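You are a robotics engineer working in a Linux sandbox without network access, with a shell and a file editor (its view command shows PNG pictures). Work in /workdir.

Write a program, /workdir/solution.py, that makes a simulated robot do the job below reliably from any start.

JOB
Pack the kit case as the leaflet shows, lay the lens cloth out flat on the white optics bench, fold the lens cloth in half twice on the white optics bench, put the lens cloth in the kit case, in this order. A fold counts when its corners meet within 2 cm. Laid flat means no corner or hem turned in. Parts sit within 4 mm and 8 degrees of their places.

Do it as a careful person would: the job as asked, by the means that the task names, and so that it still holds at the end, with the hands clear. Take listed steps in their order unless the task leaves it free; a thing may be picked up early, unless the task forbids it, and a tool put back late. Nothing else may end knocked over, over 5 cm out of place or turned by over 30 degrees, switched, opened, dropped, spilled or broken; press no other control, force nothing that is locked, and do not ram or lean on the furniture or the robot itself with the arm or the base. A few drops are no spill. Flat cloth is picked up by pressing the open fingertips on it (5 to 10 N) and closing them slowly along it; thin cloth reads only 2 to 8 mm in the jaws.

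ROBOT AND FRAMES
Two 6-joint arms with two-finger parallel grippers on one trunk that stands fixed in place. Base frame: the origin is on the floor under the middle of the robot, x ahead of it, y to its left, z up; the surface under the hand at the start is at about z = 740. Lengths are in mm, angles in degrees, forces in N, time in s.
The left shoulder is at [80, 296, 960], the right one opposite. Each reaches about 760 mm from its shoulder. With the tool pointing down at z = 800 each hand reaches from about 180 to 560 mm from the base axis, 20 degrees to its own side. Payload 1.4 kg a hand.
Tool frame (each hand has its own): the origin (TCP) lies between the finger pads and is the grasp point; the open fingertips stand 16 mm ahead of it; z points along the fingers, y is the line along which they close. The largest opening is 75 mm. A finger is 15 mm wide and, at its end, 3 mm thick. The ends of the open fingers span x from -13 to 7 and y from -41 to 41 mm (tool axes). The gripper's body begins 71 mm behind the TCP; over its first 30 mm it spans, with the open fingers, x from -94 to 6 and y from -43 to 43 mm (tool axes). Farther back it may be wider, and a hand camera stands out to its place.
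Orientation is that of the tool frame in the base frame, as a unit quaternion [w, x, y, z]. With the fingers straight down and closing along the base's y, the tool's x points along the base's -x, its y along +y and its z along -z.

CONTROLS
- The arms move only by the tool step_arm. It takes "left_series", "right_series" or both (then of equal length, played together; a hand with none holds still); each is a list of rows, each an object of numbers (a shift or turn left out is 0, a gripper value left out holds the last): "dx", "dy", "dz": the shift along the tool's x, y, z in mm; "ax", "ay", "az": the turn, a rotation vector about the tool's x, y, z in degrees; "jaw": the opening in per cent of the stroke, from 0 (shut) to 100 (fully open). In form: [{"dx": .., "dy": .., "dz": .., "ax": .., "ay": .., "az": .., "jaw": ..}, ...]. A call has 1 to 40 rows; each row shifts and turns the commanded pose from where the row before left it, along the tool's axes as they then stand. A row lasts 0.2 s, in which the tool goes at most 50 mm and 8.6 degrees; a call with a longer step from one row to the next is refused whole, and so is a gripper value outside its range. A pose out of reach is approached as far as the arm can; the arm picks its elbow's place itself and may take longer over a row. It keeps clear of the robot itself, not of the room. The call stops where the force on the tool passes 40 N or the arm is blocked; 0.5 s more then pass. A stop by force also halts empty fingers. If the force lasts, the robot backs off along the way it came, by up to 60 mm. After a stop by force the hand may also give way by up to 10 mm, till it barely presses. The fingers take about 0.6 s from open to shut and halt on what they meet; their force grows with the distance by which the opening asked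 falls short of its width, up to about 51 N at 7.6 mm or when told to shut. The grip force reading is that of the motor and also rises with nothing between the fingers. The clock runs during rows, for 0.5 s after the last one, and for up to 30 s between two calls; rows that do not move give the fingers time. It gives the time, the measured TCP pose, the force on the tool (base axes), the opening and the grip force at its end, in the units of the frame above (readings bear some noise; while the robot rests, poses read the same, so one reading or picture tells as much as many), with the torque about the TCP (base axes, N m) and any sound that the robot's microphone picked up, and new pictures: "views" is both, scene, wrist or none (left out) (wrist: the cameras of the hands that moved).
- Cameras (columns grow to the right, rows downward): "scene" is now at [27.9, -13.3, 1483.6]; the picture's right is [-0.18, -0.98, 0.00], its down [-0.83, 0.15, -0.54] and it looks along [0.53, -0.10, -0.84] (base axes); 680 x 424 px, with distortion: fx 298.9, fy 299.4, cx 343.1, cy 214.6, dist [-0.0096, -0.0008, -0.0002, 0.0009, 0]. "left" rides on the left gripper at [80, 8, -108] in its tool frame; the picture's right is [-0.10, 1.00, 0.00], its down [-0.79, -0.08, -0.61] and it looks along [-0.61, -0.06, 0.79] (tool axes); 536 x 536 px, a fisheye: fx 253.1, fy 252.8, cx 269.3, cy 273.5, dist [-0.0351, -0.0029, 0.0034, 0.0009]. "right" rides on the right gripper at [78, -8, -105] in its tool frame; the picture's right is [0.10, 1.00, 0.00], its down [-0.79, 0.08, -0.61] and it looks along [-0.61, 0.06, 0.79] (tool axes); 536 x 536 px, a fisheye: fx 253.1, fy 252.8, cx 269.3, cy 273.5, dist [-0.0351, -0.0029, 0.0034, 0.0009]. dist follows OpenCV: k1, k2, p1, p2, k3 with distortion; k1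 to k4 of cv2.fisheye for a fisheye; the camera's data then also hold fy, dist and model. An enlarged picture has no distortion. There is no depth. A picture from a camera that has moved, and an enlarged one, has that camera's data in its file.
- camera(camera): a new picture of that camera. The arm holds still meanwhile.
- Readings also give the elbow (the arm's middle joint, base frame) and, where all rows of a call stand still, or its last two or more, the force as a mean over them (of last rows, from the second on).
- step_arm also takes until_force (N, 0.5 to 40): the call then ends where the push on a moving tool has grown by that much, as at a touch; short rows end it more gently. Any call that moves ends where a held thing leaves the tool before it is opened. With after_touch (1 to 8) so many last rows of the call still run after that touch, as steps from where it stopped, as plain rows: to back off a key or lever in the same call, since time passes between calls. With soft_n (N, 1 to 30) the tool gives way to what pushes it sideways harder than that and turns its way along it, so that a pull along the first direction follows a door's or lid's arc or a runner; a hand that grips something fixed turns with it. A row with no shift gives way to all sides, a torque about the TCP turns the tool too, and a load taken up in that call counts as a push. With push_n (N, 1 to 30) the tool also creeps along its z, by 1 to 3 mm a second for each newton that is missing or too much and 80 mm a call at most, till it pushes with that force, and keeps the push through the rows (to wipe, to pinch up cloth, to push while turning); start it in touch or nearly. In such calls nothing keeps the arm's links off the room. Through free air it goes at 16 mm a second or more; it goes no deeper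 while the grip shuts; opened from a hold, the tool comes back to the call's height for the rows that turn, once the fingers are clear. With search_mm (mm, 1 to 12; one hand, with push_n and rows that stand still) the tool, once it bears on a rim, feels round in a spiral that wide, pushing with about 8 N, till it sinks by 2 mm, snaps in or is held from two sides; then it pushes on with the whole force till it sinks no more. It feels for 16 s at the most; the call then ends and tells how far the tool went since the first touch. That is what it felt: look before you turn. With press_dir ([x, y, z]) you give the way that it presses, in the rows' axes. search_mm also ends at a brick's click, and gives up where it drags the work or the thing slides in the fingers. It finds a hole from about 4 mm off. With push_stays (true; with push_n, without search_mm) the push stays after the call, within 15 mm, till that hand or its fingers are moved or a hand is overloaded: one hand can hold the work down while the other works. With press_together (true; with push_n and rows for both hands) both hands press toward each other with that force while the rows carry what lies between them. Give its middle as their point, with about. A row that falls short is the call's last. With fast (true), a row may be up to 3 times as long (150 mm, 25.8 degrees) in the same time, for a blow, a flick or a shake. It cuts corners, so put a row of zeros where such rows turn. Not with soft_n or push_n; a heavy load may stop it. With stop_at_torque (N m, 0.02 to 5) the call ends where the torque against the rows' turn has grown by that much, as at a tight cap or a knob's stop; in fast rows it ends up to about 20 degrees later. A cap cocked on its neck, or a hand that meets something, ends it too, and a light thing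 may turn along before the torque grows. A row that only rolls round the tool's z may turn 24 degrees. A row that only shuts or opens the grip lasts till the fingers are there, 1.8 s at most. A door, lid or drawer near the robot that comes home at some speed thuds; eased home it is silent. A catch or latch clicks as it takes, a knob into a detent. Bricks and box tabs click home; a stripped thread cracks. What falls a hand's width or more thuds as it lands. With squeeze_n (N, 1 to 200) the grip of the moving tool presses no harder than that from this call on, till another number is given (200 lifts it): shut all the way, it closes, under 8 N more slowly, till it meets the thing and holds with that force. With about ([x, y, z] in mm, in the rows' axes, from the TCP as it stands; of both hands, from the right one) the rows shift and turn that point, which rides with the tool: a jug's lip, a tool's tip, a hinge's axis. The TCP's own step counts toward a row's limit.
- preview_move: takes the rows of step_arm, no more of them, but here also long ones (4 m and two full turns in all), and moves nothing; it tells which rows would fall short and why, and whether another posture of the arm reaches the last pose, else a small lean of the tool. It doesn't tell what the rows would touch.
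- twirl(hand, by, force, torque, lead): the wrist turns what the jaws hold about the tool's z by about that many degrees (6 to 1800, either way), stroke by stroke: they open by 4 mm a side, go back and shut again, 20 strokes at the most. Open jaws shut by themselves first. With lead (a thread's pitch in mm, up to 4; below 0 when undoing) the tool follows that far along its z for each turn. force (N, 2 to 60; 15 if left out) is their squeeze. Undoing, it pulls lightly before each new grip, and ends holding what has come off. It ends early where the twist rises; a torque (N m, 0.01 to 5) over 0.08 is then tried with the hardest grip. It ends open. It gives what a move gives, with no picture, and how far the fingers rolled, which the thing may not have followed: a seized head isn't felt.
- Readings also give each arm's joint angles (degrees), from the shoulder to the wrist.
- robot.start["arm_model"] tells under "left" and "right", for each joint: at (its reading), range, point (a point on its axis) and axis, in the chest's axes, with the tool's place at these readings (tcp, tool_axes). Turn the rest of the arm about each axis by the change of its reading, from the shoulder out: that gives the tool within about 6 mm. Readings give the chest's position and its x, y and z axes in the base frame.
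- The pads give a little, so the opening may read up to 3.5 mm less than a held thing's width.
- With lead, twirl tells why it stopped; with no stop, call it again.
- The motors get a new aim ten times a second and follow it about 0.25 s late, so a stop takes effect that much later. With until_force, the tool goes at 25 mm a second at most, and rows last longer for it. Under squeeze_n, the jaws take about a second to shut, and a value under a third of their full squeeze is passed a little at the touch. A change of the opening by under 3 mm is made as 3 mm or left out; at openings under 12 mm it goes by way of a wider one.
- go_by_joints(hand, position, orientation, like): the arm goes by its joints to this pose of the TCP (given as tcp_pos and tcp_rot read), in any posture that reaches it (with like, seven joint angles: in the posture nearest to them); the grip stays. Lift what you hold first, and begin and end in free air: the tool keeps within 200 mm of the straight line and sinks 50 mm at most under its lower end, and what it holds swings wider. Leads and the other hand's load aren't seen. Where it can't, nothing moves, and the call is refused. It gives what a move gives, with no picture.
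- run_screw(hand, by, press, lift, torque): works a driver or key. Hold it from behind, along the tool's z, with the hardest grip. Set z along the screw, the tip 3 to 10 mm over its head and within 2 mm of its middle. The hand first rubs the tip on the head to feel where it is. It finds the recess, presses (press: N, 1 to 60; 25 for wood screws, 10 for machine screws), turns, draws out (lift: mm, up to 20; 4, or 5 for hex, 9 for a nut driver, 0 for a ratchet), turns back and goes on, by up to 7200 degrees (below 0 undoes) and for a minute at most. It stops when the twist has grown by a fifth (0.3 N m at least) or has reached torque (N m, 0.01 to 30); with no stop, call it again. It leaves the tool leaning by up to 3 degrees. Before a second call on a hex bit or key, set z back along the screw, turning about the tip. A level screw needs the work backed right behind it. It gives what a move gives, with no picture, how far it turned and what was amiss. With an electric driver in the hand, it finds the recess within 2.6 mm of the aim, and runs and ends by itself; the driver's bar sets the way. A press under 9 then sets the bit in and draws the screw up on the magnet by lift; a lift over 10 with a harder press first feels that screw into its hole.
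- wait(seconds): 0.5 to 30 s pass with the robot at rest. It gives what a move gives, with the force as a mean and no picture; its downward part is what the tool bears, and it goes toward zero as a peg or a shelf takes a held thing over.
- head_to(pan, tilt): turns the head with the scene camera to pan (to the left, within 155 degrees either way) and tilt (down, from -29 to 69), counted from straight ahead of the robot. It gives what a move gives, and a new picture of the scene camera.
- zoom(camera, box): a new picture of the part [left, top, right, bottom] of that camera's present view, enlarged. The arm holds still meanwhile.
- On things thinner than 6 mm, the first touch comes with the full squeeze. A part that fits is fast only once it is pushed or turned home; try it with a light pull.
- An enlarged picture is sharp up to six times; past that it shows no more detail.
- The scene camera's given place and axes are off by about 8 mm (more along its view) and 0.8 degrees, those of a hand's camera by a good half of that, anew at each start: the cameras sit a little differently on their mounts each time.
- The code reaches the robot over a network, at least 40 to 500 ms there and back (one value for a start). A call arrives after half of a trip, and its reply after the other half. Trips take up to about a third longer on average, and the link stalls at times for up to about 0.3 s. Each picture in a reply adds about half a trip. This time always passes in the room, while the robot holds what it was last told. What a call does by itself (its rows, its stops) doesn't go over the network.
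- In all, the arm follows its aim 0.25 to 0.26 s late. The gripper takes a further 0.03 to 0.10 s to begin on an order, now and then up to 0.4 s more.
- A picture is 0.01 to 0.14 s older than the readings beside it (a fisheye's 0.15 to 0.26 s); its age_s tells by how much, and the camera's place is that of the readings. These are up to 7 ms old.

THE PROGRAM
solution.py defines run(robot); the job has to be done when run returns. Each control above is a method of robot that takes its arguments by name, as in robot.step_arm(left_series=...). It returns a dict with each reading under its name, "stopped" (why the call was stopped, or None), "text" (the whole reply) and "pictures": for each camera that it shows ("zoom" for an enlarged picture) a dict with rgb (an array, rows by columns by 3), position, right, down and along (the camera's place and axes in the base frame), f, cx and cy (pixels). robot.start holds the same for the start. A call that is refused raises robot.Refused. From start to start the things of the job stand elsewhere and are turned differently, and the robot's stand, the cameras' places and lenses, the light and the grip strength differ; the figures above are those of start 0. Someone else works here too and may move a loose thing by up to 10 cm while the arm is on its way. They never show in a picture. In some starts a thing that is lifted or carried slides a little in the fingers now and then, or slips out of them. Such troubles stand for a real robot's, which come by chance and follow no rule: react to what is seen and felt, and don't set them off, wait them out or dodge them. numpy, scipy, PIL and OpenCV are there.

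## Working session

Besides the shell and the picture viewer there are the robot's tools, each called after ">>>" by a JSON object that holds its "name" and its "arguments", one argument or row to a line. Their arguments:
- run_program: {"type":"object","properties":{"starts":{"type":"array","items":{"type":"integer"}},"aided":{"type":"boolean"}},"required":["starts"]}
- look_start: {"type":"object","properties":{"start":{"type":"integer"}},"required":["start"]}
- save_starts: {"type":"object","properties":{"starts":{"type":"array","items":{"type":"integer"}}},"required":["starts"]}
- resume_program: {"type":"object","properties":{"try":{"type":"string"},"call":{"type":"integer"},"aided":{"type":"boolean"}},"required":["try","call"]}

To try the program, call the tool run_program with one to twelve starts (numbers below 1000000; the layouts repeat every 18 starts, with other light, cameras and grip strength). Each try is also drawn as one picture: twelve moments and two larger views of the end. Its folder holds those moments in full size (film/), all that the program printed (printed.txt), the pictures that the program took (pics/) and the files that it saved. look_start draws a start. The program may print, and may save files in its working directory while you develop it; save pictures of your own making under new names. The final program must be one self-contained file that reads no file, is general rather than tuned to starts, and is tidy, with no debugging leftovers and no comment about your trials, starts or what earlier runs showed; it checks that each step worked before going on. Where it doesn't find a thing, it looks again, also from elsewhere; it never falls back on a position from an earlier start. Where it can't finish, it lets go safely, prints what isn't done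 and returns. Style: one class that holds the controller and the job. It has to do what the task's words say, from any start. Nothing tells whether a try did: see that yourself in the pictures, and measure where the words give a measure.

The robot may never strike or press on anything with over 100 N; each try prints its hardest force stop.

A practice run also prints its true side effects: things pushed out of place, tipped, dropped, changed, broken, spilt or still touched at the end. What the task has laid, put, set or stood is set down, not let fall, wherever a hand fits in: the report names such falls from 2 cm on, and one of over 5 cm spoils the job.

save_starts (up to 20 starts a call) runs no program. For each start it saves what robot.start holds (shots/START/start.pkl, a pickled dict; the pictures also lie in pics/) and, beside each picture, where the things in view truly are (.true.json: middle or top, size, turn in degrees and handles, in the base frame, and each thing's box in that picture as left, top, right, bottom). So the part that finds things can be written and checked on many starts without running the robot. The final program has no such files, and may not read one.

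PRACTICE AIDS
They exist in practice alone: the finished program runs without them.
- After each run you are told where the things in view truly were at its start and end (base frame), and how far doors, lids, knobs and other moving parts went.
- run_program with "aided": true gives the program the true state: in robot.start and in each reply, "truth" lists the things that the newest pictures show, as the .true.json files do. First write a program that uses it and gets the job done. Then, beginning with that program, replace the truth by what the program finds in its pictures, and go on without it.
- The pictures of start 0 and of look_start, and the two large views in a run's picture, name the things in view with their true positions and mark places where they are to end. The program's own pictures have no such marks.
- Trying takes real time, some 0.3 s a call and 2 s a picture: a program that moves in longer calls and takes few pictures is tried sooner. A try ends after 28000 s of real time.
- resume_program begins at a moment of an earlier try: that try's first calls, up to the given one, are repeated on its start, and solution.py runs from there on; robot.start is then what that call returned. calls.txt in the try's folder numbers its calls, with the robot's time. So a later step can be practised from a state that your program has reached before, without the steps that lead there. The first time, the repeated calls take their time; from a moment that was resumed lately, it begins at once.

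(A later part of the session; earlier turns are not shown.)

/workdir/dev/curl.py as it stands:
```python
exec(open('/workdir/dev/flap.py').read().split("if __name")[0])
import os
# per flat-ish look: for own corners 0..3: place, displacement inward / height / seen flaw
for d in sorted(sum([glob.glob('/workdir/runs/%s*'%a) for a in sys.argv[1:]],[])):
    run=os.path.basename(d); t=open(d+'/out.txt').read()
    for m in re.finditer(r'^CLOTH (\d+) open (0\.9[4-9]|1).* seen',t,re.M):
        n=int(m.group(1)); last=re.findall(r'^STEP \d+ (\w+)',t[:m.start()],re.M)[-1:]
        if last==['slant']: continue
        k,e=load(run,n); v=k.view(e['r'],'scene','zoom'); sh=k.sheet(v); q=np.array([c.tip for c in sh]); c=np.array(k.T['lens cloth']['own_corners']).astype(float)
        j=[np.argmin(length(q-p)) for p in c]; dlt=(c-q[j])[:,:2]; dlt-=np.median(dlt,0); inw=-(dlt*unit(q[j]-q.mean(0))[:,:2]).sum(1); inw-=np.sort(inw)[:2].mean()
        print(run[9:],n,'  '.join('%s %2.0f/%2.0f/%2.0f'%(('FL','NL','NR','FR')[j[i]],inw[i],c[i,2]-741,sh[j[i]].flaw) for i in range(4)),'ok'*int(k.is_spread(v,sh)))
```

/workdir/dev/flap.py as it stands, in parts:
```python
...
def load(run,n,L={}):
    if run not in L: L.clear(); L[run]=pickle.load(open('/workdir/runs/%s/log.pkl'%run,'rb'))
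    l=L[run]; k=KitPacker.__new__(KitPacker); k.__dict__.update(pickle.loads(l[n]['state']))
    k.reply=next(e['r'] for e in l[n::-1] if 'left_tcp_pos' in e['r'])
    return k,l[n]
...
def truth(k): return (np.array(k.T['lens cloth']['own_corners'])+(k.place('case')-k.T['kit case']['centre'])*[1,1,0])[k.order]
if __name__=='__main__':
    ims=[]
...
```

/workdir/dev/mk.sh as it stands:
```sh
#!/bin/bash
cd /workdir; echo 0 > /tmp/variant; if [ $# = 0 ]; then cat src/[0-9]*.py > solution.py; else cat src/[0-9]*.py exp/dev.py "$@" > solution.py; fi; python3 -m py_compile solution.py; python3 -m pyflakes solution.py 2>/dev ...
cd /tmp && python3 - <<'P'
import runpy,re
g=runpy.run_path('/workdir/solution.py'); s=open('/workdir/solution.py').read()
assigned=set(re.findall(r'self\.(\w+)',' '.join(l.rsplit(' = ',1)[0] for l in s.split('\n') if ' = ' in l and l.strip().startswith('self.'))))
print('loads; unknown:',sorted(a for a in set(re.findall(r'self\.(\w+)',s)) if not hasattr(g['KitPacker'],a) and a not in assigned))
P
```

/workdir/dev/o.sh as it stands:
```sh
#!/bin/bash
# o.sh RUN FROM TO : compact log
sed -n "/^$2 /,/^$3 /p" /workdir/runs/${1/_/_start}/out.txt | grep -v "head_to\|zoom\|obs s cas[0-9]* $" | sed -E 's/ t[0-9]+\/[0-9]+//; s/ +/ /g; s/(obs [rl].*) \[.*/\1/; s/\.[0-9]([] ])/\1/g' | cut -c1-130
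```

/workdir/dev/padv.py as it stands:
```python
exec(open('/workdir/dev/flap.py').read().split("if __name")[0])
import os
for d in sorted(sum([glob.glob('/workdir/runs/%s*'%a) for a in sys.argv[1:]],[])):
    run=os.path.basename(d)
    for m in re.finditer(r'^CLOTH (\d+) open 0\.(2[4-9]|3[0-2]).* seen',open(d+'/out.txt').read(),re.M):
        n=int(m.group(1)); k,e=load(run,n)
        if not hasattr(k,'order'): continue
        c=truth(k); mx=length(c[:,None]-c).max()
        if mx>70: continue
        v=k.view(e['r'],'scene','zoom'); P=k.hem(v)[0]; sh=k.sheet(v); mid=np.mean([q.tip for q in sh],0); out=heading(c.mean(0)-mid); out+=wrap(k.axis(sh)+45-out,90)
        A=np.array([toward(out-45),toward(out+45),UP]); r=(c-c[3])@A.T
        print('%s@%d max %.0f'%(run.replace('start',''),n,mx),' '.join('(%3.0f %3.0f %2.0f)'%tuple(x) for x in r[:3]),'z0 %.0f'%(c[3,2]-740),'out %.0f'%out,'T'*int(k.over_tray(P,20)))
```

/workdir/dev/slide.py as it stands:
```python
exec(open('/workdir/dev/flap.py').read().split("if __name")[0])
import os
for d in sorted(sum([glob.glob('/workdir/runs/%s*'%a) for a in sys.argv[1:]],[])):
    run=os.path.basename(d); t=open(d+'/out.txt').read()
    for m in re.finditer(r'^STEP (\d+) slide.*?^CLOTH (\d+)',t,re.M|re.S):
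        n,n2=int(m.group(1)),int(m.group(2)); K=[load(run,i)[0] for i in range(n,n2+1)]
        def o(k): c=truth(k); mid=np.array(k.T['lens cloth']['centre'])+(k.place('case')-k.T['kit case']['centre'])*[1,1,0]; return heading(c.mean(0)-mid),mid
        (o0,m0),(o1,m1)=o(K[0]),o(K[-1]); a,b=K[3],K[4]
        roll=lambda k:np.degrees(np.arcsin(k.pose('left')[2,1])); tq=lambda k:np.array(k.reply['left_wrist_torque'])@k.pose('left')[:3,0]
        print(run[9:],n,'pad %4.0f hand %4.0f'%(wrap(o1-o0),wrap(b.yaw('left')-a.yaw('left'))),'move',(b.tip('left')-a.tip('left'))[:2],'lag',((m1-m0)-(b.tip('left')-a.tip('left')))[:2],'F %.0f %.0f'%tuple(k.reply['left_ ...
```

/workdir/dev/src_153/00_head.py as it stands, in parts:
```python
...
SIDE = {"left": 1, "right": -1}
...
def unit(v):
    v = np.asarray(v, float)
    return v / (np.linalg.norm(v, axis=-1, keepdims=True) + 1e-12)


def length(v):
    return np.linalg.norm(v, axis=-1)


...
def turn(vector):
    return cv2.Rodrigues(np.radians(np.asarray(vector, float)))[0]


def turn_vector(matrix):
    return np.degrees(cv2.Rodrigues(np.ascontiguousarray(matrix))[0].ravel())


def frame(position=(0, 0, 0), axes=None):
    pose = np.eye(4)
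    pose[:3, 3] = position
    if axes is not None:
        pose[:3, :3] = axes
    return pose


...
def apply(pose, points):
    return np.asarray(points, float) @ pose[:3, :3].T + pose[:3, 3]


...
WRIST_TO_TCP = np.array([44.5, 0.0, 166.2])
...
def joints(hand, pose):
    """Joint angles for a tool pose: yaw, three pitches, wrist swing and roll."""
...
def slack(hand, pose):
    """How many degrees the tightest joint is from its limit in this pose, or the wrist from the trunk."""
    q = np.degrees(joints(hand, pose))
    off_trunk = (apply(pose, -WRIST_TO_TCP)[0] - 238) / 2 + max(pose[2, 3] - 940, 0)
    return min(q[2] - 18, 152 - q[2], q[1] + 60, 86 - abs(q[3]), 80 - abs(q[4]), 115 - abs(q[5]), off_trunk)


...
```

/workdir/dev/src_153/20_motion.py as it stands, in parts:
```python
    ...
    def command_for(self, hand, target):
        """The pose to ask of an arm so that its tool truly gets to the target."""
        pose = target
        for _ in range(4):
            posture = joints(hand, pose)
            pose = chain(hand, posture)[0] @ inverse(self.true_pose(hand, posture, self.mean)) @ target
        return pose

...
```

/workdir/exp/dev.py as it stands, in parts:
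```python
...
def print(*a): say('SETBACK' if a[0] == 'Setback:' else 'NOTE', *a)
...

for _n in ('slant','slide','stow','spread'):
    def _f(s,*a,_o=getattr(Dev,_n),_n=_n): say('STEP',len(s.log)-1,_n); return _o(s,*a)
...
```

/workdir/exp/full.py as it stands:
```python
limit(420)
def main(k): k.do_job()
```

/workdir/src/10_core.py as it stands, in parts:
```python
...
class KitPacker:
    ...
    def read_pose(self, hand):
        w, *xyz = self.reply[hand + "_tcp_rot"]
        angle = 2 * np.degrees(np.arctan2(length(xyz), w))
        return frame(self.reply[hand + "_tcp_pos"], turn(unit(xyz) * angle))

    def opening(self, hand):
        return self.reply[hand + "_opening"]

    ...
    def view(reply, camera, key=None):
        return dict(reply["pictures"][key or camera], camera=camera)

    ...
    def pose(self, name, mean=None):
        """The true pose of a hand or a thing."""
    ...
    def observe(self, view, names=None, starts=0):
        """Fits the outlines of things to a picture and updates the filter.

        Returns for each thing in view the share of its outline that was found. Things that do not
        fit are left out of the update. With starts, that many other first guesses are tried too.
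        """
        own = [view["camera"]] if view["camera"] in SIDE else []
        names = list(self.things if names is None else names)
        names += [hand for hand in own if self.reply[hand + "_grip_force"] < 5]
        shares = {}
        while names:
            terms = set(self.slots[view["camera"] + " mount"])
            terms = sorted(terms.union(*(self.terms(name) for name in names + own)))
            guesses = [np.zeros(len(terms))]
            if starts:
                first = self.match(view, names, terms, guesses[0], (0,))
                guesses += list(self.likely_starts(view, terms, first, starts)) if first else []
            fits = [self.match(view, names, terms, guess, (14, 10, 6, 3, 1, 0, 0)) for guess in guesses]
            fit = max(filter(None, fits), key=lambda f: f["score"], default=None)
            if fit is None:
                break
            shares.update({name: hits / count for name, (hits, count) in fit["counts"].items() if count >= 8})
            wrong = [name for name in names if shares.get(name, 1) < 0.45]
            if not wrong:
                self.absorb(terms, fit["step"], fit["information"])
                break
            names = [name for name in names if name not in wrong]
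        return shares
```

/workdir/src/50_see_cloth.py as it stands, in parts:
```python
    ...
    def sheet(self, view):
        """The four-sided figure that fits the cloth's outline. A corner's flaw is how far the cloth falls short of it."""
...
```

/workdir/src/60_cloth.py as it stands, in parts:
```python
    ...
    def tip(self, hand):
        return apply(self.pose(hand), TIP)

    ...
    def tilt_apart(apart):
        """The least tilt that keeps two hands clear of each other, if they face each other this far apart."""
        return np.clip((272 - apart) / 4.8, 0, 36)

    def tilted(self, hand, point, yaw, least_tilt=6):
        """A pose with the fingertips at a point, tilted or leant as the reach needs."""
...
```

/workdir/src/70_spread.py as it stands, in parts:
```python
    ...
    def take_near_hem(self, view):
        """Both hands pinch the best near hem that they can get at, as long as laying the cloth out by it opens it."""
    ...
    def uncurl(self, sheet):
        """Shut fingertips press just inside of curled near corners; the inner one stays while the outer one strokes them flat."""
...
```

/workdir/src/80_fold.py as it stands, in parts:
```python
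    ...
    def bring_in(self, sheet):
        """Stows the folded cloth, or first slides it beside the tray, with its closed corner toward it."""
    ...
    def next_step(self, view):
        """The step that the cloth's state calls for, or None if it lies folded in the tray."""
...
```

```bash
cd /workdir && sed -i 's/^SLANT = /CURL = 6.5  # How far a corner that lies flat may fall short of its sides'"'"' meeting point.\nSLANT = /' src/00_head.py && cat > dev/dry.py <<'E'
exec(open('/workdir/dev/flap.py').read().split("if __name")[0])
def dry(a):
    run,n=a.split('@'); k,e=load(run.replace('_','_start'),int(n)); k.reply=dict(k.reply); k.traces={}; v=k.view(e['r'],'scene','zoom')
    for name,val in dict(steps=[],openness=[],loose_end=180).items(): k.__dict__.setdefault(name,val)
    def call(control,**a):
        P={h:k.aim[h].copy() for h in SIDE}; least=999; sl=99
        for i in range(max(len(a.get(h+'_series',[])) for h in SIDE)):
            for h in SIDE:
                for r in a.get(h+'_series',[])[i:i+1]:
                    g=lambda *n:[r.get(x,0) for x in n]; P[h]=P[h]@frame(g('dx','dy','dz'),turn(g('ax','ay','az'))); sl=min(sl,slack(h,P[h]))
                    assert length(g('dx','dy','dz'))<=50 and length(g('ax','ay','az'))<=8.6 and 0<=r.get('jaw',0)<=100
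                    if 'jaw' in r: k.reply[h+'_opening']=max(r['jaw']*.75,2); k.reply[h+'_grip_force']=20
            least=min(least,length(apply(P['left'],-WRIST_TO_TCP)-apply(P['right'],-WRIST_TO_TCP)))
        for h in SIDE:
            rv=np.radians(turn_vector(P[h][:3,:3])); k.reply[h+'_tcp_pos']=P[h][:3,3]; k.reply[h+'_tcp_rot']=[np.cos(length(rv)/2),*unit(rv)*np.sin(length(rv)/2)]; k.posture[h]=joints(h,P[h])
        k.reply['stopped']=None; k.reply={x:y for x,y in k.reply.items() if 'reach' not in x}
        print('  ',*['%s %s y%.0f t%.0f o%.0f'%(h[0],k.tip(h),k.yaw(h),np.degrees(np.arccos(-k.pose(h)[2,2])),k.opening(h)) for h in SIDE if h+'_series' in a],'wr %.0f sl %.0f'%(least,sl)); return k.reply
    k.call=call; return k,v
if __name__=='__main__':
    for a in ('153_113@178','153_107@202'):
        k,v=dry(a); k.steps=['spread']; print(a,k.next_step(v)); k.uncurl(k.sheet(v))
    k,v=dry('153_106@160'); k.view=lambda *a:v; k.sight=lambda v,own,r:[c._replace() for c in own]; k.take_near_hem(v)
    t=k.tip; 
    k,v=dry('153_113@369'); k.look_for=lambda:0; k.spine=45; print(k.next_step(v)); k.bring_in(k.sheet(v))
    k,v=dry('153_112@198'); k.look_for=lambda:0; print(k.next_step(v)); k.bring_in(k.sheet(v))
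    k,v=dry('153_106@160')
    for w in (215,230,260):
        for x,z,yaw in ((417,170,70),(397,315,80),(280,305,80),(190,215,80),(465,150,80),(540,42,70),(600,42,70)):
            P=[k.command_for(h,k.tilted(h,np.array([x,60+s*w/2,740+z]),-s*yaw,max(k.tilt_apart(w),6))) for h,s in SIDE.items()]; print('%.0f'%length(apply(P[0],-WRIST_TO_TCP)-apply(P[1],-WRIST_TO_TCP)),end=' ')
        print()
E
python3 dev/dry.py
```

```text
153_113@178 uncurl
   r [ 316. -113.  766.] y-43 t3 o2 wr 686 sl 3
   r [ 316. -113.  741.] y-43 t2 o2 wr 706 sl 31
   r [ 316. -118.  733.] y-43 t3 o2 wr 714 sl 36
   r [ 303. -132.  734.] y-43 t3 o44 wr 714 sl 36
   r [ 303. -132.  804.] y-43 t3 o44 wr 707 sl 24
153_107@202 uncurl
   l [299. 155. 766.] y43 t3 o2 wr 713 sl 4
   l [299. 155. 741.] y43 t3 o2 wr 732 sl 35
   l [299. 159. 734.] y43 t3 o2 wr 740 sl 40
   l [286. 173. 735.] y43 t3 o44 wr 740 sl 40
   l [286. 173. 805.] y43 t3 o44 wr 734 sl 27
   l [312. 164. 797.] y-90 t10 o28 r [314. -63. 797.] y90 t10 o28 wr 189 sl 4
   l [312. 164. 797.] y-90 t10 o28 r [314. -63. 797.] y90 t10 o28 wr 189 sl 28
   l [312. 164. 766.] y-90 t10 o28 r [314. -63. 766.] y90 t10 o28 wr 188 sl 28
   l [312. 164. 742.] y-90 t10 o28 r [314. -63. 742.] y90 t10 o28 wr 187 sl 28
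   l [294. 174. 733.] y-90 t8 o28 r [300. -73. 729.] y90 t8 o28 wr 190 sl 25
   l [324. 164. 742.] y-90 t10 o2 r [325. -63. 742.] y90 t10 o2 wr 187 sl 25
bring_in
   l [380.  61. 769.] y46 t6 o72 wr 611 sl 3
   l [380.  61. 744.] y46 t6 o72 wr 630 sl 34
   l [368.  73. 728.] y46 t7 o72 wr 638 sl 36
   l [419.  10. 722.] y-96 t6 o72 wr 558 sl 23
   l [419.  10. 722.] y-96 t6 o72 wr 558 sl 23
   l [419.  10. 792.] y-96 t6 o72 wr 534 sl 13
bring_in
   l [424.  60. 769.] y-64 t6 o72 wr 611 sl 3
   l [424.  60. 744.] y-64 t6 o72 wr 631 sl 25
   l [413.  67. 725.] y-64 t4 o72 wr 639 sl 29
   l [415.  40. 723.] y-84 t5 o72 wr 617 sl 25
   l [415.  40. 723.] y-84 t5 o72 wr 617 sl 25
   l [415.  40. 793.] y-84 t5 o72 wr 595 sl 14
199 265 303 200 217 215 298 
204 267 312 204 222 220 312 
226 274 336 246 234 233 335 
```

```bash
cd /workdir && sed -i "s/for _n in ('slant','slide','stow','spread')/for _n in ('slant','slide','stow','spread','uncurl')/" exp/dev.py && dev/mk.sh exp/full.py; cat > dev/hist.sh <<'E'
#!/bin/bash
for d in /workdir/runs/$1_*; do echo -n "${d#*start}: "; grep -E "^STEP|^NOTE fold [0-9]|^SETBACK|Error" $d/out.txt | sed -E 's/^STEP ([0-9]+) (...).*/\2/; s/^NOTE fold ([0-9]+).*/FOLD\1/; s/the move was stopped: (stopped in row [0-9]+ )?//; s/^SETBACK Setback: (.{1,45}).*/[\1]/' | tr '\n' ' '; echo; done
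E
chmod +x dev/hist.sh
```

```text
loads; unknown: []
```

>>> {"name": "run_program", "arguments": {
  "starts": [114,115,116,117,118,119,120,121,122,123,124,125],
  "aided": true
}}

```text
start 114: the program ran to its end; ended at 494 s after 224 calls; force stops 0; side effects: none; picture: runs/154_start114/film.png
truly, at the start (base frame, mm): vision camera middle [491.0, -123.0, 765.0], turned -29.0 degrees; camera lens middle [322.0, -232.0, 765.0], turned 62.0 degrees; dust cap middle [586.0, -213.0, 748.0], turned 26.0 degrees; lens cap middle [570.0, -135.0, 748.0], turned 40.0 degrees; lens cloth middle [485.0, 167.0, 759.0], its own corners [[481.0, 245.0, 741.0], [503.0, 156.0, 741.0], [509.0, 32.0, 751.0], [555.0, 118.0, 743.0]], 21% lying open; white optics bench top [555.0, -130.0, 740.0], turned -90.0 degrees; kit case top [410.0, -455.0, 744.0], turned -90.0 degrees; kit case middle [448.0, -455.0, 757.0], turned -90.0 degrees
truly, at the end (base frame, mm): vision camera middle [556.0, -402.0, 769.0], turned -90.0 degrees; camera lens middle [556.0, -510.0, 769.0], turned 32.0 degrees; dust cap middle [556.0, -402.0, 798.0], turned -3.0 degrees; lens cap middle [556.0, -510.0, 796.0], turned 11.0 degrees; lens cloth middle [415.0, -463.0, 749.0], its own corners [[470.0, -380.0, 748.0], [466.0, -381.0, 754.0], [458.0, -375.0, 748.0], [468.0, -380.0, 749.0]], 26% lying open; white optics bench top [555.0, -130.0, 740.0], turned -90.0 degrees; kit case top [410.0, -455.0, 744.0], turned -90.0 degrees; kit case middle [448.0, -455.0, 757.0], turned -90.0 degrees; small carriage middle [395.0, 810.0, 767.0], turned -98.0 degrees; thumb nut middle [570.0, 715.0, 749.0], turned -90.0 degrees

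start 115: the program ran to its end; ended at 537 s after 235 calls; force stops 0; side effects: none; picture: runs/154_start115/film.png
truly, at the start (base frame, mm): vision camera middle [530.0, -49.0, 765.0], turned -51.0 degrees; camera lens middle [507.0, 56.0, 765.0], turned 70.0 degrees; dust cap middle [471.0, -36.0, 748.0], turned 99.0 degrees; lens cap middle [395.0, -24.0, 748.0], turned -153.0 degrees; lens cloth middle [546.0, 426.0, 757.0], its own corners [[537.0, 491.0, 741.0], [550.0, 400.0, 741.0], [563.0, 292.0, 741.0], [617.0, 371.0, 742.0]], 21% lying open; white optics bench top [605.0, 70.0, 740.0], turned -90.0 degrees; kit case top [460.0, -255.0, 744.0], turned -90.0 degrees; kit case middle [498.0, -255.0, 757.0], turned -90.0 degrees
truly, at the end (base frame, mm): vision camera middle [606.0, -201.0, 769.0], turned -90.0 degrees; camera lens middle [606.0, -309.0, 769.0], turned 27.0 degrees; dust cap middle [606.0, -201.0, 798.0], turned 83.0 degrees; lens cap middle [606.0, -309.0, 796.0], turned 162.0 degrees; lens cloth middle [468.0, -279.0, 748.0], its own corners [[540.0, -209.0, 750.0], [541.0, -213.0, 745.0], [542.0, -216.0, 754.0], [535.0, -210.0, 750.0]], 26% lying open; white optics bench top [605.0, 70.0, 740.0], turned -90.0 degrees; kit case top [460.0, -255.0, 744.0], turned -90.0 degrees

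start 116: the program ran to its end; ended at 527 s after 227 calls; force stops 0; side effects: none; picture: runs/154_start116/film.png
truly, at the start (base frame, mm): vision camera middle [352.0, -217.0, 765.0], turned 73.0 degrees; camera lens middle [446.0, -209.0, 765.0], turned 82.0 degrees; dust cap middle [320.0, -154.0, 748.0], turned -36.0 degrees; lens cap middle [480.0, -141.0, 748.0], turned 65.0 degrees; lens cloth middle [471.0, 145.0, 758.0], its own corners [[442.0, 200.0, 741.0], [489.0, 124.0, 741.0], [557.0, 34.0, 741.0], [424.0, 129.0, 769.0]], 21% lying open; white optics bench top [505.0, -130.0, 740.0], turned -90.0 degrees; kit case top [360.0, -455.0, 744.0], turned -90.0 degrees; kit case middle [398.0, -455.0, 757.0], turned -90.0 degrees; leaflet middle [699.0, -165.0, 873.0], turned -89.0 degrees
truly, at the end (base frame, mm): vision camera middle [505.0, -402.0, 769.0], turned 90.0 degrees; camera lens middle [506.0, -509.0, 769.0], turned 38.0 degrees; dust cap middle [505.0, -402.0, 798.0], turned -80.0 degrees; lens cap middle [506.0, -509.0, 796.0], turned 22.0 degrees; lens cloth middle [352.0, -438.0, 748.0], its own corners [[383.0, -349.0, 770.0], [371.0, -359.0, 766.0], [390.0, -357.0, 764.0], [387.0, -349.0, 765.0]], 27% lying open; white optics bench top [505.0, -130.0, 740.0], turned -90.0 degrees; kit case top [360.0, -455.0, 744.0], turned -90.0 degrees; kit case middle [398.0, -455.0, 757.0], turned -90.0 degrees; small carriage middle [345.0, 810.0, 767.0], turned -98.0 degrees; bearing cap middle [440.0, 775.0, 748.0], turned -98.0 degrees; thumb nut middle [520.0, 715.0, 749.0], turned -90.0 degrees; thumb nut middle [520.0, 775.0, 749.0], turned -90.0 degrees

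start 117: the program ran to its end; ended at 616 s after 269 calls; force stops 0; side effects: none; picture: runs/154_start117/film.png
truly, at the start (base frame, mm): vision camera middle [506.0, -152.0, 765.0], turned -113.0 degrees; camera lens middle [562.0, -63.0, 765.0], turned -42.0 degrees; dust cap middle [381.0, -68.0, 748.0], turned 40.0 degrees; lens cap middle [483.0, 11.0, 748.0], turned 77.0 degrees; lens cloth middle [430.0, 273.0, 758.0], its own corners [[401.0, 336.0, 741.0], [459.0, 271.0, 741.0], [494.0, 141.0, 741.0], [393.0, 274.0, 777.0]], 22% lying open; white optics bench top [555.0, 20.0, 740.0], turned -90.0 degrees; kit case top [410.0, -305.0, 744.0], turned -90.0 degrees; kit case middle [448.0, -305.0, 757.0], turned -90.0 degrees; leaflet middle [725.0, 111.0, 873.0], turned -89.0 degrees
truly, at the end (base frame, mm): vision camera middle [556.0, -251.0, 769.0], turned -90.0 degrees; camera lens middle [555.0, -359.0, 769.0], turned -89.0 degrees; dust cap middle [556.0, -251.0, 798.0], turned 10.0 degrees; lens cap middle [555.0, -359.0, 796.0], turned 32.0 degrees; lens cloth middle [425.0, -324.0, 749.0], its own corners [[475.0, -239.0, 749.0], [473.0, -240.0, 754.0], [479.0, -238.0, 757.0], [485.0, -252.0, 760.0]], 26% lying open; white optics bench top [555.0, 20.0, 740.0], turned -90.0 degrees; kit case top [410.0, -305.0, 744.0], turned -90.0 degrees; kit case middle [448.0, -305.0, 757.0], turned -90.0 degrees

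start 118: the program ran to its end; ended at 693 s after 326 calls; force stops 0; side effects: none; picture: runs/154_start118/film.png
truly, at the start (base frame, mm): vision camera middle [395.0, 115.0, 765.0], turned 153.0 degrees; camera lens middle [563.0, 64.0, 765.0], turned 145.0 degrees; dust cap middle [386.0, -39.0, 748.0], turned 63.0 degrees; lens cap middle [534.0, 147.0, 748.0], turned 178.0 degrees; lens cloth middle [489.0, 440.0, 756.0], its own corners [[441.0, 500.0, 741.0], [512.0, 438.0, 741.0], [606.0, 343.0, 741.0], [467.0, 455.0, 776.0]], 21% lying open; white optics bench top [555.0, 120.0, 740.0], turned -90.0 degrees; kit case top [410.0, -205.0, 744.0], turned -90.0 degrees; kit case middle [448.0, -205.0, 757.0], turned -90.0 degrees
truly, at the end (base frame, mm): vision camera middle [557.0, -151.0, 769.0], turned 90.0 degrees; camera lens middle [556.0, -258.0, 769.0], turned 114.0 degrees; dust cap middle [557.0, -151.0, 799.0], turned 32.0 degrees; lens cap middle [556.0, -258.0, 796.0], turned 133.0 degrees; lens cloth middle [422.0, -221.0, 748.0], its own corners [[481.0, -154.0, 770.0], [476.0, -142.0, 754.0], [490.0, -148.0, 748.0], [488.0, -147.0, 745.0]], 26% lying open; white optics bench top [555.0, 120.0, 740.0], turned -90.0 degrees; kit case top [410.0, -205.0, 744.0], turned -90.0 degrees

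start 119: the program ran to its end; ended at 542 s after 241 calls; force stops 0; side effects: none; picture: runs/154_start119/film.png
truly, at the start (base frame, mm): vision camera middle [513.0, 26.0, 765.0], turned 54.0 degrees; camera lens middle [488.0, -62.0, 765.0], turned -116.0 degrees; dust cap middle [383.0, -39.0, 748.0], turned 89.0 degrees; lens cap middle [325.0, -139.0, 748.0], turned -154.0 degrees; lens cloth middle [499.0, 335.0, 760.0], its own corners [[490.0, 409.0, 741.0], [528.0, 328.0, 747.0], [544.0, 200.0, 741.0], [559.0, 284.0, 754.0]], 22% lying open; white optics bench top [555.0, 20.0, 740.0], turned -90.0 degrees; kit case top [410.0, -305.0, 744.0], turned -90.0 degrees; kit case middle [448.0, -305.0, 757.0], turned -90.0 degrees
truly, at the end (base frame, mm): vision camera middle [556.0, -252.0, 769.0], turned 0.0 degrees; camera lens middle [555.0, -359.0, 769.0], turned -146.0 degrees; dust cap middle [556.0, -252.0, 798.0], turned 44.0 degrees; lens cap middle [555.0, -359.0, 796.0], turned 161.0 degrees; lens cloth middle [411.0, -308.0, 748.0], its own corners [[454.0, -220.0, 748.0], [449.0, -221.0, 749.0], [452.0, -220.0, 750.0], [457.0, -219.0, 745.0]], 26% lying open; white optics bench top [555.0, 20.0, 740.0], turned -90.0 degrees; kit case top [410.0, -305.0, 744.0], turned -90.0 degrees; kit case middle [448.0, -305.0, 757.0], turned -90.0 degrees

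start 120: the program ran to its end; ended at 204 s after 74 calls; force stops 0; side effects: vision lens is still touched; picture: runs/154_start120/film.png
truly, at the start (base frame, mm): vision camera middle [489.0, -26.0, 765.0], turned -128.0 degrees; camera lens middle [555.0, -95.0, 765.0], turned 78.0 degrees; dust cap middle [390.0, -163.0, 748.0], turned 20.0 degrees; lens cap middle [545.0, -181.0, 748.0], turned -34.0 degrees; lens cloth middle [534.0, 214.0, 762.0], its own corners [[513.0, 278.0, 741.0], [562.0, 211.0, 741.0], [588.0, 81.0, 741.0], [501.0, 222.0, 774.0]], 21% lying open; white optics bench top [605.0, -30.0, 740.0], turned -90.0 degrees; kit case top [460.0, -355.0, 744.0], turned -90.0 degrees; kit case middle [498.0, -355.0, 757.0], turned -90.0 degrees
truly, at the end (base frame, mm): vision camera middle [605.0, -302.0, 769.0], turned -180.0 degrees; camera lens middle [397.0, -65.0, 765.0], turned 85.0 degrees; dust cap middle [390.0, -163.0, 748.0], turned 20.0 degrees; lens cap middle [542.0, -207.0, 748.0], turned -55.0 degrees; lens cloth middle [534.0, 214.0, 762.0], its own corners [[513.0, 278.0, 741.0], [562.0, 211.0, 741.0], [588.0, 81.0, 741.0], [501.0, 222.0, 774.0]], 21% lying open; white optics bench top [605.0, -30.0, 740.0], turned -90.0 degrees; kit case top [460.0, -355.0, 744.0], turned -90.0 degrees; kit case middle [498.0, -355.0, 757.0], turned -90.0 degrees; leaflet middle [795.0, -65.0, 873.0], turned -90.0 degrees

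start 121: the program ran to its end; ended at 551 s after 211 calls; force stops 0; side effects: none; picture: runs/154_start121/film.png
truly, at the start (base frame, mm): vision camera middle [451.0, -237.0, 765.0], turned -73.0 degrees; camera lens middle [380.0, -245.0, 765.0], turned -162.0 degrees; dust cap middle [465.0, -158.0, 748.0], turned 168.0 degrees; lens cap middle [382.0, -180.0, 748.0], turned 158.0 degrees; lens cloth middle [371.0, 186.0, 755.0], its own corners [[370.0, 250.0, 741.0], [405.0, 178.0, 741.0], [428.0, 51.0, 741.0], [263.0, 132.0, 741.0]], 29% lying open; white optics bench top [505.0, -80.0, 740.0], turned -90.0 degrees; kit case top [360.0, -405.0, 744.0], turned -90.0 degrees; kit case middle [398.0, -405.0, 757.0], turned -90.0 degrees; leaflet middle [673.0, -49.0, 873.0], turned -85.0 degrees
truly, at the end (base frame, mm): vision camera middle [506.0, -353.0, 769.0], turned -90.0 degrees; camera lens middle [506.0, -458.0, 769.0], turned 169.0 degrees; dust cap middle [506.0, -353.0, 798.0], turned 139.0 degrees; lens cap middle [506.0, -458.0, 796.0], turned 113.0 degrees; lens cloth middle [377.0, -421.0, 748.0], its own corners [[430.0, -338.0, 747.0], [428.0, -343.0, 764.0], [421.0, -334.0, 748.0], [428.0, -336.0, 748.0]], 26% lying open; white optics bench top [505.0, -80.0, 740.0], turned -90.0 degrees; kit case top [360.0, -405.0, 744.0], turned -90.0 degrees; kit case middle [398.0, -405.0, 757.0], turned -90.0 degrees; small carriage middle [345.0, 860.0, 767.0], turned -98.0 degrees; bearing cap middle [440.0, 825.0, 748.0], turned -98.0 degrees; thumb nut middle [520.0, 765.0, 749.0], turned -90.0 degrees

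start 122: the program ran to its end; ended at 1144 s after 379 calls; force stops 0; side effects: none; picture: runs/154_start122/film.png
truly, at the start (base frame, mm): vision camera middle [523.0, -86.0, 765.0], turned 155.0 degrees; camera lens middle [534.0, -165.0, 765.0], turned -27.0 degrees; dust cap middle [274.0, -60.0, 748.0], turned -130.0 degrees; lens cap middle [441.0, -71.0, 748.0], turned 48.0 degrees; lens cloth middle [413.0, 240.0, 760.0], its own corners [[402.0, 304.0, 741.0], [445.0, 234.0, 741.0], [469.0, 115.0, 741.0], [396.0, 145.0, 755.0]], 21% lying open; white optics bench top [505.0, -30.0, 740.0], turned -90.0 degrees; kit case top [360.0, -355.0, 744.0], turned -90.0 degrees; kit case middle [398.0, -355.0, 757.0], turned -90.0 degrees; leaflet middle [685.0, -63.0, 873.0], turned -90.0 degrees
truly, at the end (base frame, mm): vision camera middle [505.0, -302.0, 769.0], turned 90.0 degrees; camera lens middle [505.0, -358.0, 791.0], turned -39.0 degrees; dust cap middle [274.0, -60.0, 748.0], turned -130.0 degrees; lens cap middle [441.0, -71.0, 748.0], turned 48.0 degrees; lens cloth middle [413.0, 240.0, 760.0], its own corners [[402.0, 304.0, 741.0], [445.0, 234.0, 741.0], [469.0, 115.0, 741.0], [396.0, 145.0, 755.0]], 21% lying open; white optics bench top [505.0, -30.0, 740.0], turned -90.0 degrees; kit case top [360.0, -355.0, 744.0], turned -90.0 degrees; kit case middle [398.0, -355.0, 757.0], turned -90.0 degrees

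start 123: the program ran to its end; ended at 507 s after 200 calls; force stops 0; side effects: none; picture: runs/154_start123/film.png
truly, at the start (base frame, mm): vision camera middle [571.0, -283.0, 765.0], turned 108.0 degrees; camera lens middle [369.0, -237.0, 765.0], turned -18.0 degrees; dust cap middle [468.0, -131.0, 748.0], turned -14.0 degrees; lens cap middle [463.0, -246.0, 748.0], turned 96.0 degrees; lens cloth middle [450.0, 203.0, 761.0], its own corners [[442.0, 260.0, 741.0], [477.0, 194.0, 741.0], [499.0, 76.0, 741.0], [413.0, 171.0, 755.0]], 19% lying open; white optics bench top [505.0, -130.0, 740.0], turned -90.0 degrees; kit case top [360.0, -455.0, 744.0], turned -90.0 degrees; kit case middle [398.0, -455.0, 757.0], turned -90.0 degrees; leaflet middle [707.0, -148.0, 873.0], turned -90.0 degrees
truly, at the end (base frame, mm): vision camera middle [506.0, -402.0, 769.0], turned 90.0 degrees; camera lens middle [506.0, -509.0, 769.0], turned -72.0 degrees; dust cap middle [506.0, -402.0, 798.0], turned -58.0 degrees; lens cap middle [506.0, -509.0, 796.0], turned 51.0 degrees; lens cloth middle [358.0, -455.0, 748.0], its own corners [[404.0, -360.0, 748.0], [406.0, -362.0, 745.0], [398.0, -377.0, 753.0], [390.0, -371.0, 749.0]], 27% lying open; white optics bench top [505.0, -130.0, 740.0], turned -90.0 degrees; kit case top [360.0, -455.0, 744.0], turned -90.0 degrees; kit case middle [398.0, -455.0, 757.0], turned -90.0 degrees; small carriage middle [345.0, 810.0, 767.0], turned -98.0 degrees; thumb nut middle [520.0, 715.0, 749.0], turned -90.0 degrees; thumb nut middle [520.0, 775.0, 749.0], turned -90.0 degrees

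start 124: the program ran to its end; ended at 584 s after 244 calls; force stops 0; side effects: none; picture: runs/154_start124/film.png
truly, at the start (base frame, mm): vision camera middle [501.0, -34.0, 765.0], turned 82.0 degrees; camera lens middle [541.0, 19.0, 765.0], turned -179.0 degrees; dust cap middle [417.0, -28.0, 748.0], turned -109.0 degrees; lens cap middle [355.0, -81.0, 748.0], turned 161.0 degrees; lens cloth middle [556.0, 366.0, 761.0], its own corners [[543.0, 429.0, 741.0], [580.0, 357.0, 741.0], [588.0, 234.0, 741.0], [608.0, 293.0, 762.0]], 20% lying open; white optics bench top [605.0, 70.0, 740.0], turned -90.0 degrees; kit case top [460.0, -255.0, 744.0], turned -90.0 degrees; kit case middle [498.0, -255.0, 757.0], turned -90.0 degrees
truly, at the end (base frame, mm): vision camera middle [606.0, -201.0, 769.0], turned 89.0 degrees; camera lens middle [605.0, -308.0, 769.0], turned 152.0 degrees; dust cap middle [606.0, -201.0, 798.0], turned -139.0 degrees; lens cap middle [605.0, -308.0, 796.0], turned 141.0 degrees; lens cloth middle [467.0, -256.0, 748.0], its own corners [[513.0, -168.0, 752.0], [516.0, -170.0, 751.0], [517.0, -171.0, 745.0], [520.0, -179.0, 761.0]], 26% lying open; white optics bench top [605.0, 70.0, 740.0], turned -90.0 degrees; kit case top [460.0, -255.0, 744.0], turned -90.0 degrees

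start 125: the program ran to its end; ended at 606 s after 287 calls; force stops 0; side effects: none; picture: runs/154_start125/film.png
truly, at the start (base frame, mm): vision camera middle [545.0, -197.0, 765.0], turned 39.0 degrees; camera lens middle [503.0, -135.0, 765.0], turned 13.0 degrees; dust cap middle [436.0, -202.0, 748.0], turned 13.0 degrees; lens cap middle [320.0, -110.0, 748.0], turned 53.0 degrees; lens cloth middle [442.0, 260.0, 759.0], its own corners [[397.0, 316.0, 741.0], [458.0, 250.0, 741.0], [526.0, 161.0, 741.0], [479.0, 295.0, 741.0]], 22% lying open; white optics bench top [555.0, -80.0, 740.0], turned -90.0 degrees; kit case top [410.0, -405.0, 744.0], turned -90.0 degrees; kit case middle [448.0, -405.0, 757.0], turned -90.0 degrees; leaflet middle [730.0, -37.0, 873.0], turned -99.0 degrees
truly, at the end (base frame, mm): vision camera middle [556.0, -352.0, 769.0], turned 0.0 degrees; camera lens middle [556.0, -459.0, 769.0], turned -17.0 degrees; dust cap middle [556.0, -352.0, 798.0], turned -3.0 degrees; lens cap middle [556.0, -459.0, 797.0], turned 8.0 degrees; lens cloth middle [398.0, -387.0, 748.0], its own corners [[427.0, -299.0, 771.0], [430.0, -299.0, 758.0], [424.0, -299.0, 766.0], [420.0, -299.0, 768.0]], 26% lying open; white optics bench top [555.0, -80.0, 740.0], turned -90.0 degrees; kit case top [410.0, -405.0, 744.0], turned -90.0 degrees; kit case middle [448.0, -405.0, 757.0], turned -90.0 degrees; small carriage middle [395.0, 860.0, 767.0], turned -98.0 degrees
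```

```bash
cd /workdir; cp -r src dev/src_154; dev/hist.sh 154 | cut -c1-330; python3 dev/padv.py 154 | cut -c5-90; python3 dev/slide.py 154 | cut -c1-28 | tr '\n' ';'; tail -12 runs/154_start120/out.txt | cut -c1-150
```

```text
114: spr spr sla sla FOLD170 sli sto 
115: spr spr sla FOLD175 sli sto 
116: spr spr unc spr sla FOLD173 sli sto 
117: spr spr spr unc spr unc sla FOLD213 sli sto 
118: spr [out of reach] spr spr spr spr spr sla sla FOLD266 sli sto 
119: spr spr spr sla FOLD185 sli sto 
120: [the lens slipped in the fingers] [the lens slipped in the fingers] [the lens slipped in the fingers] [the lens slipped in the fingers] [the lens slipped in the fingers] [the lens slipped in the fingers] [the lens slipped in the fingers] [the lens slipped in the fingers] [the lens slipped in the fingers] [the lens slipped i
121: [the lens cap is not where it was] spr spr sla FOLD155 sli sto 
122: [(right hand): the held thing left the tool; t] [not found: lens] [not found: lens] [not found: lens] [not found: lens] [not found: lens] [not found: lens] [not found: lens] [not found: lens] [not found: lens] [not found: lens] [not found: lens] 
123: [(right hand): the held thing left the tool; t] [the lens is not where it was] spr FOLD140 sli sto 
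124: [the lens cap is not where it was] spr spr spr sla FOLD190 sli sto 
125: spr spr spr spr spr sla sla FOLD233 sli sto 
114@198 max 16 ( -1  -4  7) ( -8   8 -1) ( -2   2  1) z0 3 out -132 
114@209 max 16 (  1  -5  6) ( -6   8 -1) ( -0   1  1) z0 3 out 90 
114@224 max 13 ( -4   0  6) (-10   8  0) ( -2   1  1) z0 8 out 61 T
115@203 max 10 (  0   1 10) ( -7   1  5) ( -1   7  5) z0 1 out -134 
115@214 max 10 (  0   0 10) ( -6   0  5) ( -0   7  5) z0 1 out 88 
115@235 max 10 (  1  -3  9) ( -6   3  5) ( -1   4  5) z0 5 out 43 T
116@201 max 22 ( -0  -7  8) (-17  -2 13) ( -1   7  8) z0 1 out -132 
116@212 max 20 (  2  -7  8) (-15  -2 13) (  0   6  8) z0 1 out 86 
116@227 max 19 ( -0  -9 -1) (-19  -3  1) ( -4   2  5) z0 25 out 68 T
117@243 max 21 ( 10 -15 11) (  6   2  8) ( -2   1  6) z0 2 out -138 
117@254 max 22 ( 11 -16 11) (  7   3  8) ( -2   1  6) z0 2 out 88 
117@269 max 20 (  7 -15 11) (  4   0  8) ( -2  -1  5) z0 9 out 58 T
118@294 max 21 ( -4   5 20) (-11  11  4) (  2   2  1) z0 1 out -134 
118@305 max 22 ( -4   3 21) (-11  10  6) (  1   1  1) z0 1 out 94 
118@326 max 27 ( -7  -6 25) (-12   6  9) (  2  -1  3) z0 5 out 49 T
119@215 max 8 ( -1   0  3) ( -7  -2  3) ( -2   2  1) z0 1 out -132 
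119@226 max 7 ( -1  -0  3) ( -6  -1  3) ( -2   3  1) z0 1 out 87 
119@241 max 9 ( -5   1  5) ( -8   1  4) ( -3   0  3) z0 5 out 65 T
121@185 max 20 ( -4 -10 16) ( -9   3  2) ( -3   3  1) z0 2 out -133 
121@196 max 21 ( -1 -10 16) ( -7   4  2) ( -1   3  1) z0 2 out 89 
121@211 max 20 ( -3  -4 17) ( -8   6  1) ( -1   2  1) z0 7 out 60 T
123@168 max 17 ( -6  -1  8) (-11  -5  5) (  1   6  3) z0 1 out -132 
123@179 max 17 ( -3  -4  7) (-11  -7  5) (  1   6  2) z0 1 out 89 
123@200 max 19 (-13 -12  8) (-18  -3  4) ( -1   3  3) z0 5 out 64 T
124@218 max 19 ( -1  -5 18) ( -3   6  6) ( -0   3  6) z0 1 out -136 
124@229 max 18 (  1  -6 17) ( -2   5  5) (  1   2  5) z0 1 out 90 
124@244 max 18 (  1  -9 16) ( -3   4  7) ( -1   1  6) z0 5 out 61 T
125@261 max 11 (  1   4 10) ( -5   4  4) (  0   5  0) z0 1 out -135 
125@272 max 11 (  1   4 10) ( -5   3  4) ( -1   5  0) z0 1 out 88 
125@287 max 14 ( -3   1 13) ( -9   4 10) ( -5   3  8) z0 18 out 71 T
114 200 pad -138 hand -142 m;115 205 pad -138 hand -140 m;116 203 pad -140 hand -142 m;117 245 pad -134 hand -136 m;118 296 pad -131 hand -139 m;119 217 pad -140 hand -143 m;121 187 pad -139 hand -142 m;123 170 pad -139 hand -142 m;124 220 pad -134 hand -138 m;125 263 pad -137 hand -140 m;68 t191/283 r [377.5 -79.8 796.4] yaw 30 tilt 33 F [0 0 0] op 28.7    
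SETBACK Setback: the lens slipped in the fingers
69 t193/285 r [371.1 -82.2 832.9] yaw 30 tilt 31 F [ 0 -2 -1] op 28.7    
70 t195/287 r [370.9 -82.8 796.3] yaw 30 tilt 32 F [1 0 2] op 28.7    
SETBACK Setback: the lens slipped in the fingers
71 t197/291 r [365.3 -85.4 833.3] yaw 30 tilt 31 F [-2 -1 -1] op 28.7    
72 t200/293 r [371.  -81.8 796.1] yaw 30 tilt 32 F [ 0  0 -1] op 28.7    
SETBACK Setback: the lens slipped in the fingers
73 t202/296 r [364.8 -82.7 833.8] yaw 30 tilt 31 F [ 0  0 -2] op 28.7    
74 t204/299 r [391.3 -80.6 796.5] yaw 30 tilt 32 F [1 0 0] op 28.7    
SETBACK Setback: the lens slipped in the fingers
NOTE Not done: packing the lens; packing the dust cap; packing the lens cap; spreading, folding and stowing the cloth
```

```bash
cd /workdir && dev/o.sh 154_120 36 53 | cut -c1-100; echo; dev/o.sh 154_122 38 56 | cut -c1-100; cat src/30_find.py | sed -n '/def look_for/,$p' | head -75; grep -n '"lens":' src/00_head.py | cut -c1-200
```

```text
36 r [ 603 -308 788] yaw 0 tilt 33 F [2 0 1] op 28 
37 r [ 600 -308 785] yaw 0 tilt 33 F [0 1 1] op 43 
38 r [ 598 -307 833] yaw 0 tilt 32 F [ 0 -1 0] op 43 
39 r [ 607. -307 873] yaw -1 tilt 28 F [3 1 0] op 70 
 obs r cas85 cam100 len80 R100 rig56
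 obs s cas100 cam77 R100 
NOTE Done: packing the camera
41 r [ 550 -102 843] yaw 16 tilt 32 F [0 0 0] op 56 
 obs r cas91 cam72 len86 R100 rig97
42 r [ 552 -102 818] yaw 15 tilt 32 F [1 0 0] op 56 
 obs r cas85 cam86 len86 R100 rig100
43 r [ 553 -103 783] yaw 15 tilt 32 F [-1 0 0] op 56 
 obs r cas82 cam75 len82 R93 rig100
44 r [ 553 -103 781] yaw 15 tilt 32 F [-1 0 0] op 33 squee=30 
45 r [ 547 -105 784] yaw 15 tilt 31 F [ 1 1 -1] op 33 
 obs r cas84 cam81 len78 R100
46 r [ 600 -413 833] yaw -15 tilt 32 F [0 1 0] op 28 
SETBACK Setback: the lens slipped in the fingers
47 r [ 598 -412 833] yaw -15 tilt 32 F [ 1 0 -1] op 28 
48 r [376 -60 799. ] yaw 30 tilt 33 F [-1 -2 3] op 28 
SETBACK Setback: the lens slipped in the fingers
49 r [372 -63. 832] yaw 30 tilt 32 F [-1 0 -1] op 28 
50 r [ 333 -220 796] yaw 15 tilt 32 F [ 0 -1 2] op 28 
SETBACK Setback: the lens slipped in the fingers
51 r [ 327 -219 834] yaw 15 tilt 31 F [ 1 -1 -2] op 28 
52 r [415. -61 799] yaw 29 tilt 33 F [-1 -1 1] op 28 
SETBACK Setback: the lens slipped in the fingers
53 r [409 -63 831] yaw 30 tilt 32 F [ 0 -1 0] op 28 

38 r [ 499 -302 784] yaw 0 tilt 21 F [0 0 0] op 42 
39 r [ 498 -302 836] yaw 0 tilt 21 F [ 0 0 -2] op 42 
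40 r [ 505 -301 874] yaw 0 tilt 22 F [0 0 0] op 69 
 obs r cas82 cam100 len85 R100 rig75
 obs s cas85 cam88 len100 
NOTE Done: packing the camera
42 r [ 530 -166 846] yaw 15 tilt 22 F [0 0 0] op 56 
 obs r cas90 cam61 len90 R100 rig51
43 r [ 529 -166 819] yaw 15 tilt 22 F [0 0 2] op 56 
 obs r cas97 cam50 len89 R98 rig51
44 r [ 530 -165 783] yaw 15 tilt 22 F [0 0 1] op 56 
 obs r cas100 cam54 len76 R94 rig100
45 r [ 528 -165 781] yaw 15 tilt 22 F [-1 0 1] op 33 squee=30 
46 r [ 523 -168 788] yaw 15 tilt 20 F [-1 1 -2] op 33 
 obs r cas51 cam37 len85 R98
47 r [ 504 -384 852] yaw -12 tilt 23 F [-1 1 0] op 13 stopped in row 14 (right hand): the held thing
SETBACK Setback: the move was stopped: stopped in row 14 (right hand): the held thing left the tool;
48 r [ 504 -384 852] yaw -12 tilt 23 F [1 0 0] op 52 
49 r [ 502 -383 863] yaw -12 tilt 23 F [-1 0 -1] op 52 
50 r [ 250 -518 981] yaw -30 tilt 3 F [ 0 0 -2] op 52 
GUESS 53 lens 0.26 [-235.6, -97.2, -30] axis [-1. 0. 0.] None 8s
GUESS 54 lens 0.24 [250.1, 926.3, -34] axis [1. 0. 0.] None 16s
GUESS 55 lens 0.12 [-9.2, 92.0, -6] axis [0 0 0. ] None 6s
    def look_for(self, *names):
        """Finds the leaflet, the case and these parts, turning the head elsewhere if need be."""
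        self.park(SIDE)
        missing = ["case", *names]
        for aside in (0, -250, 250, -100):
            self.face([480, aside, BENCH])
            leaflet, fit = self.find_pattern(LEAFLET_PRINT, 298 * LEAFLET_SLOPE + [0, 210, 0], -LEAFLET_SLOPE)
            if fit > 0.6:
                self.leaflet = leaflet
            if self.leaflet is not None and self.find_case():
                missing = [name for name in missing if name != "case" and not self.find_part(name)]
            if not missing:
                return
        raise Setback("not found: " + ", ".join(missing))

    def survey(self):
        """Finds all things and learns the errors of both arms."""
        self.look_for(*PARTS)
        for hand in SIDE:
            self.park(set(SIDE) - {hand})
            self.calibrate(hand)
        self.look_for()
        self.front_edge = self.find_front_edge()

    def calibrate(self, hand):
        """Shows a hand's camera the things from several poses, from which the filter learns the arm's errors."""
        side = SIDE[hand]
        middle = np.mean([self.place(name) for name in self.things], 0)
        middle[0] = min(middle[0], self.leaflet[0, 3] - 80, 480)
        bearing = heading(middle - SHOULDER * [1, side, 1])
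        known = 0
        for back, height, swing, tilt, roll in ((110, 900, 0, 10, 0), (130, 870, 40, 20, 0), (60, 870, -20, 25, 12),
                                                (150, 850, 10, 0, -12), (50, 920, 45, 15, 10)):
            yaw = bearing + side * swing
            pose = frame(at_height(middle - back * toward(yaw), height), tool_axes(yaw, tilt, roll))
            while slack(hand, pose) < 20 and pose[0, 3] > 250:
                pose = shifted(pose, -10 * toward(bearing))
            view = self.view(self.travel({hand: [pose]}, views="wrist"), hand)
            before = self.belief()
            shares = self.observe(view, starts=6 if known < 2 else 2)
            if known or sum(shares.get(name, 0) > 0.7 for name in self.things) >= min(3, len(self.things)):
                known += 1
            else:
                self.restore(before)
        if known < 2:
            raise Setback("the %s hand's camera did not recognise the things" % hand)
142:    "lens": [np.r_[ring(16.6, 0), ring(17.05, 30), ring(17.05, 44), ring(14.2, 50)]],
153:SEATS = {"camera": ("case", (108, 53.5, 4)), "lens": ("case", (108, -53.5, 4)),
155:DEPTH = {"camera": 24, "lens": 24, "dust cap": 4, "lens cap": 6}
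161:WIDTH = {"camera": 29, "lens": 34, "dust cap": 34, "lens cap": 36}
```

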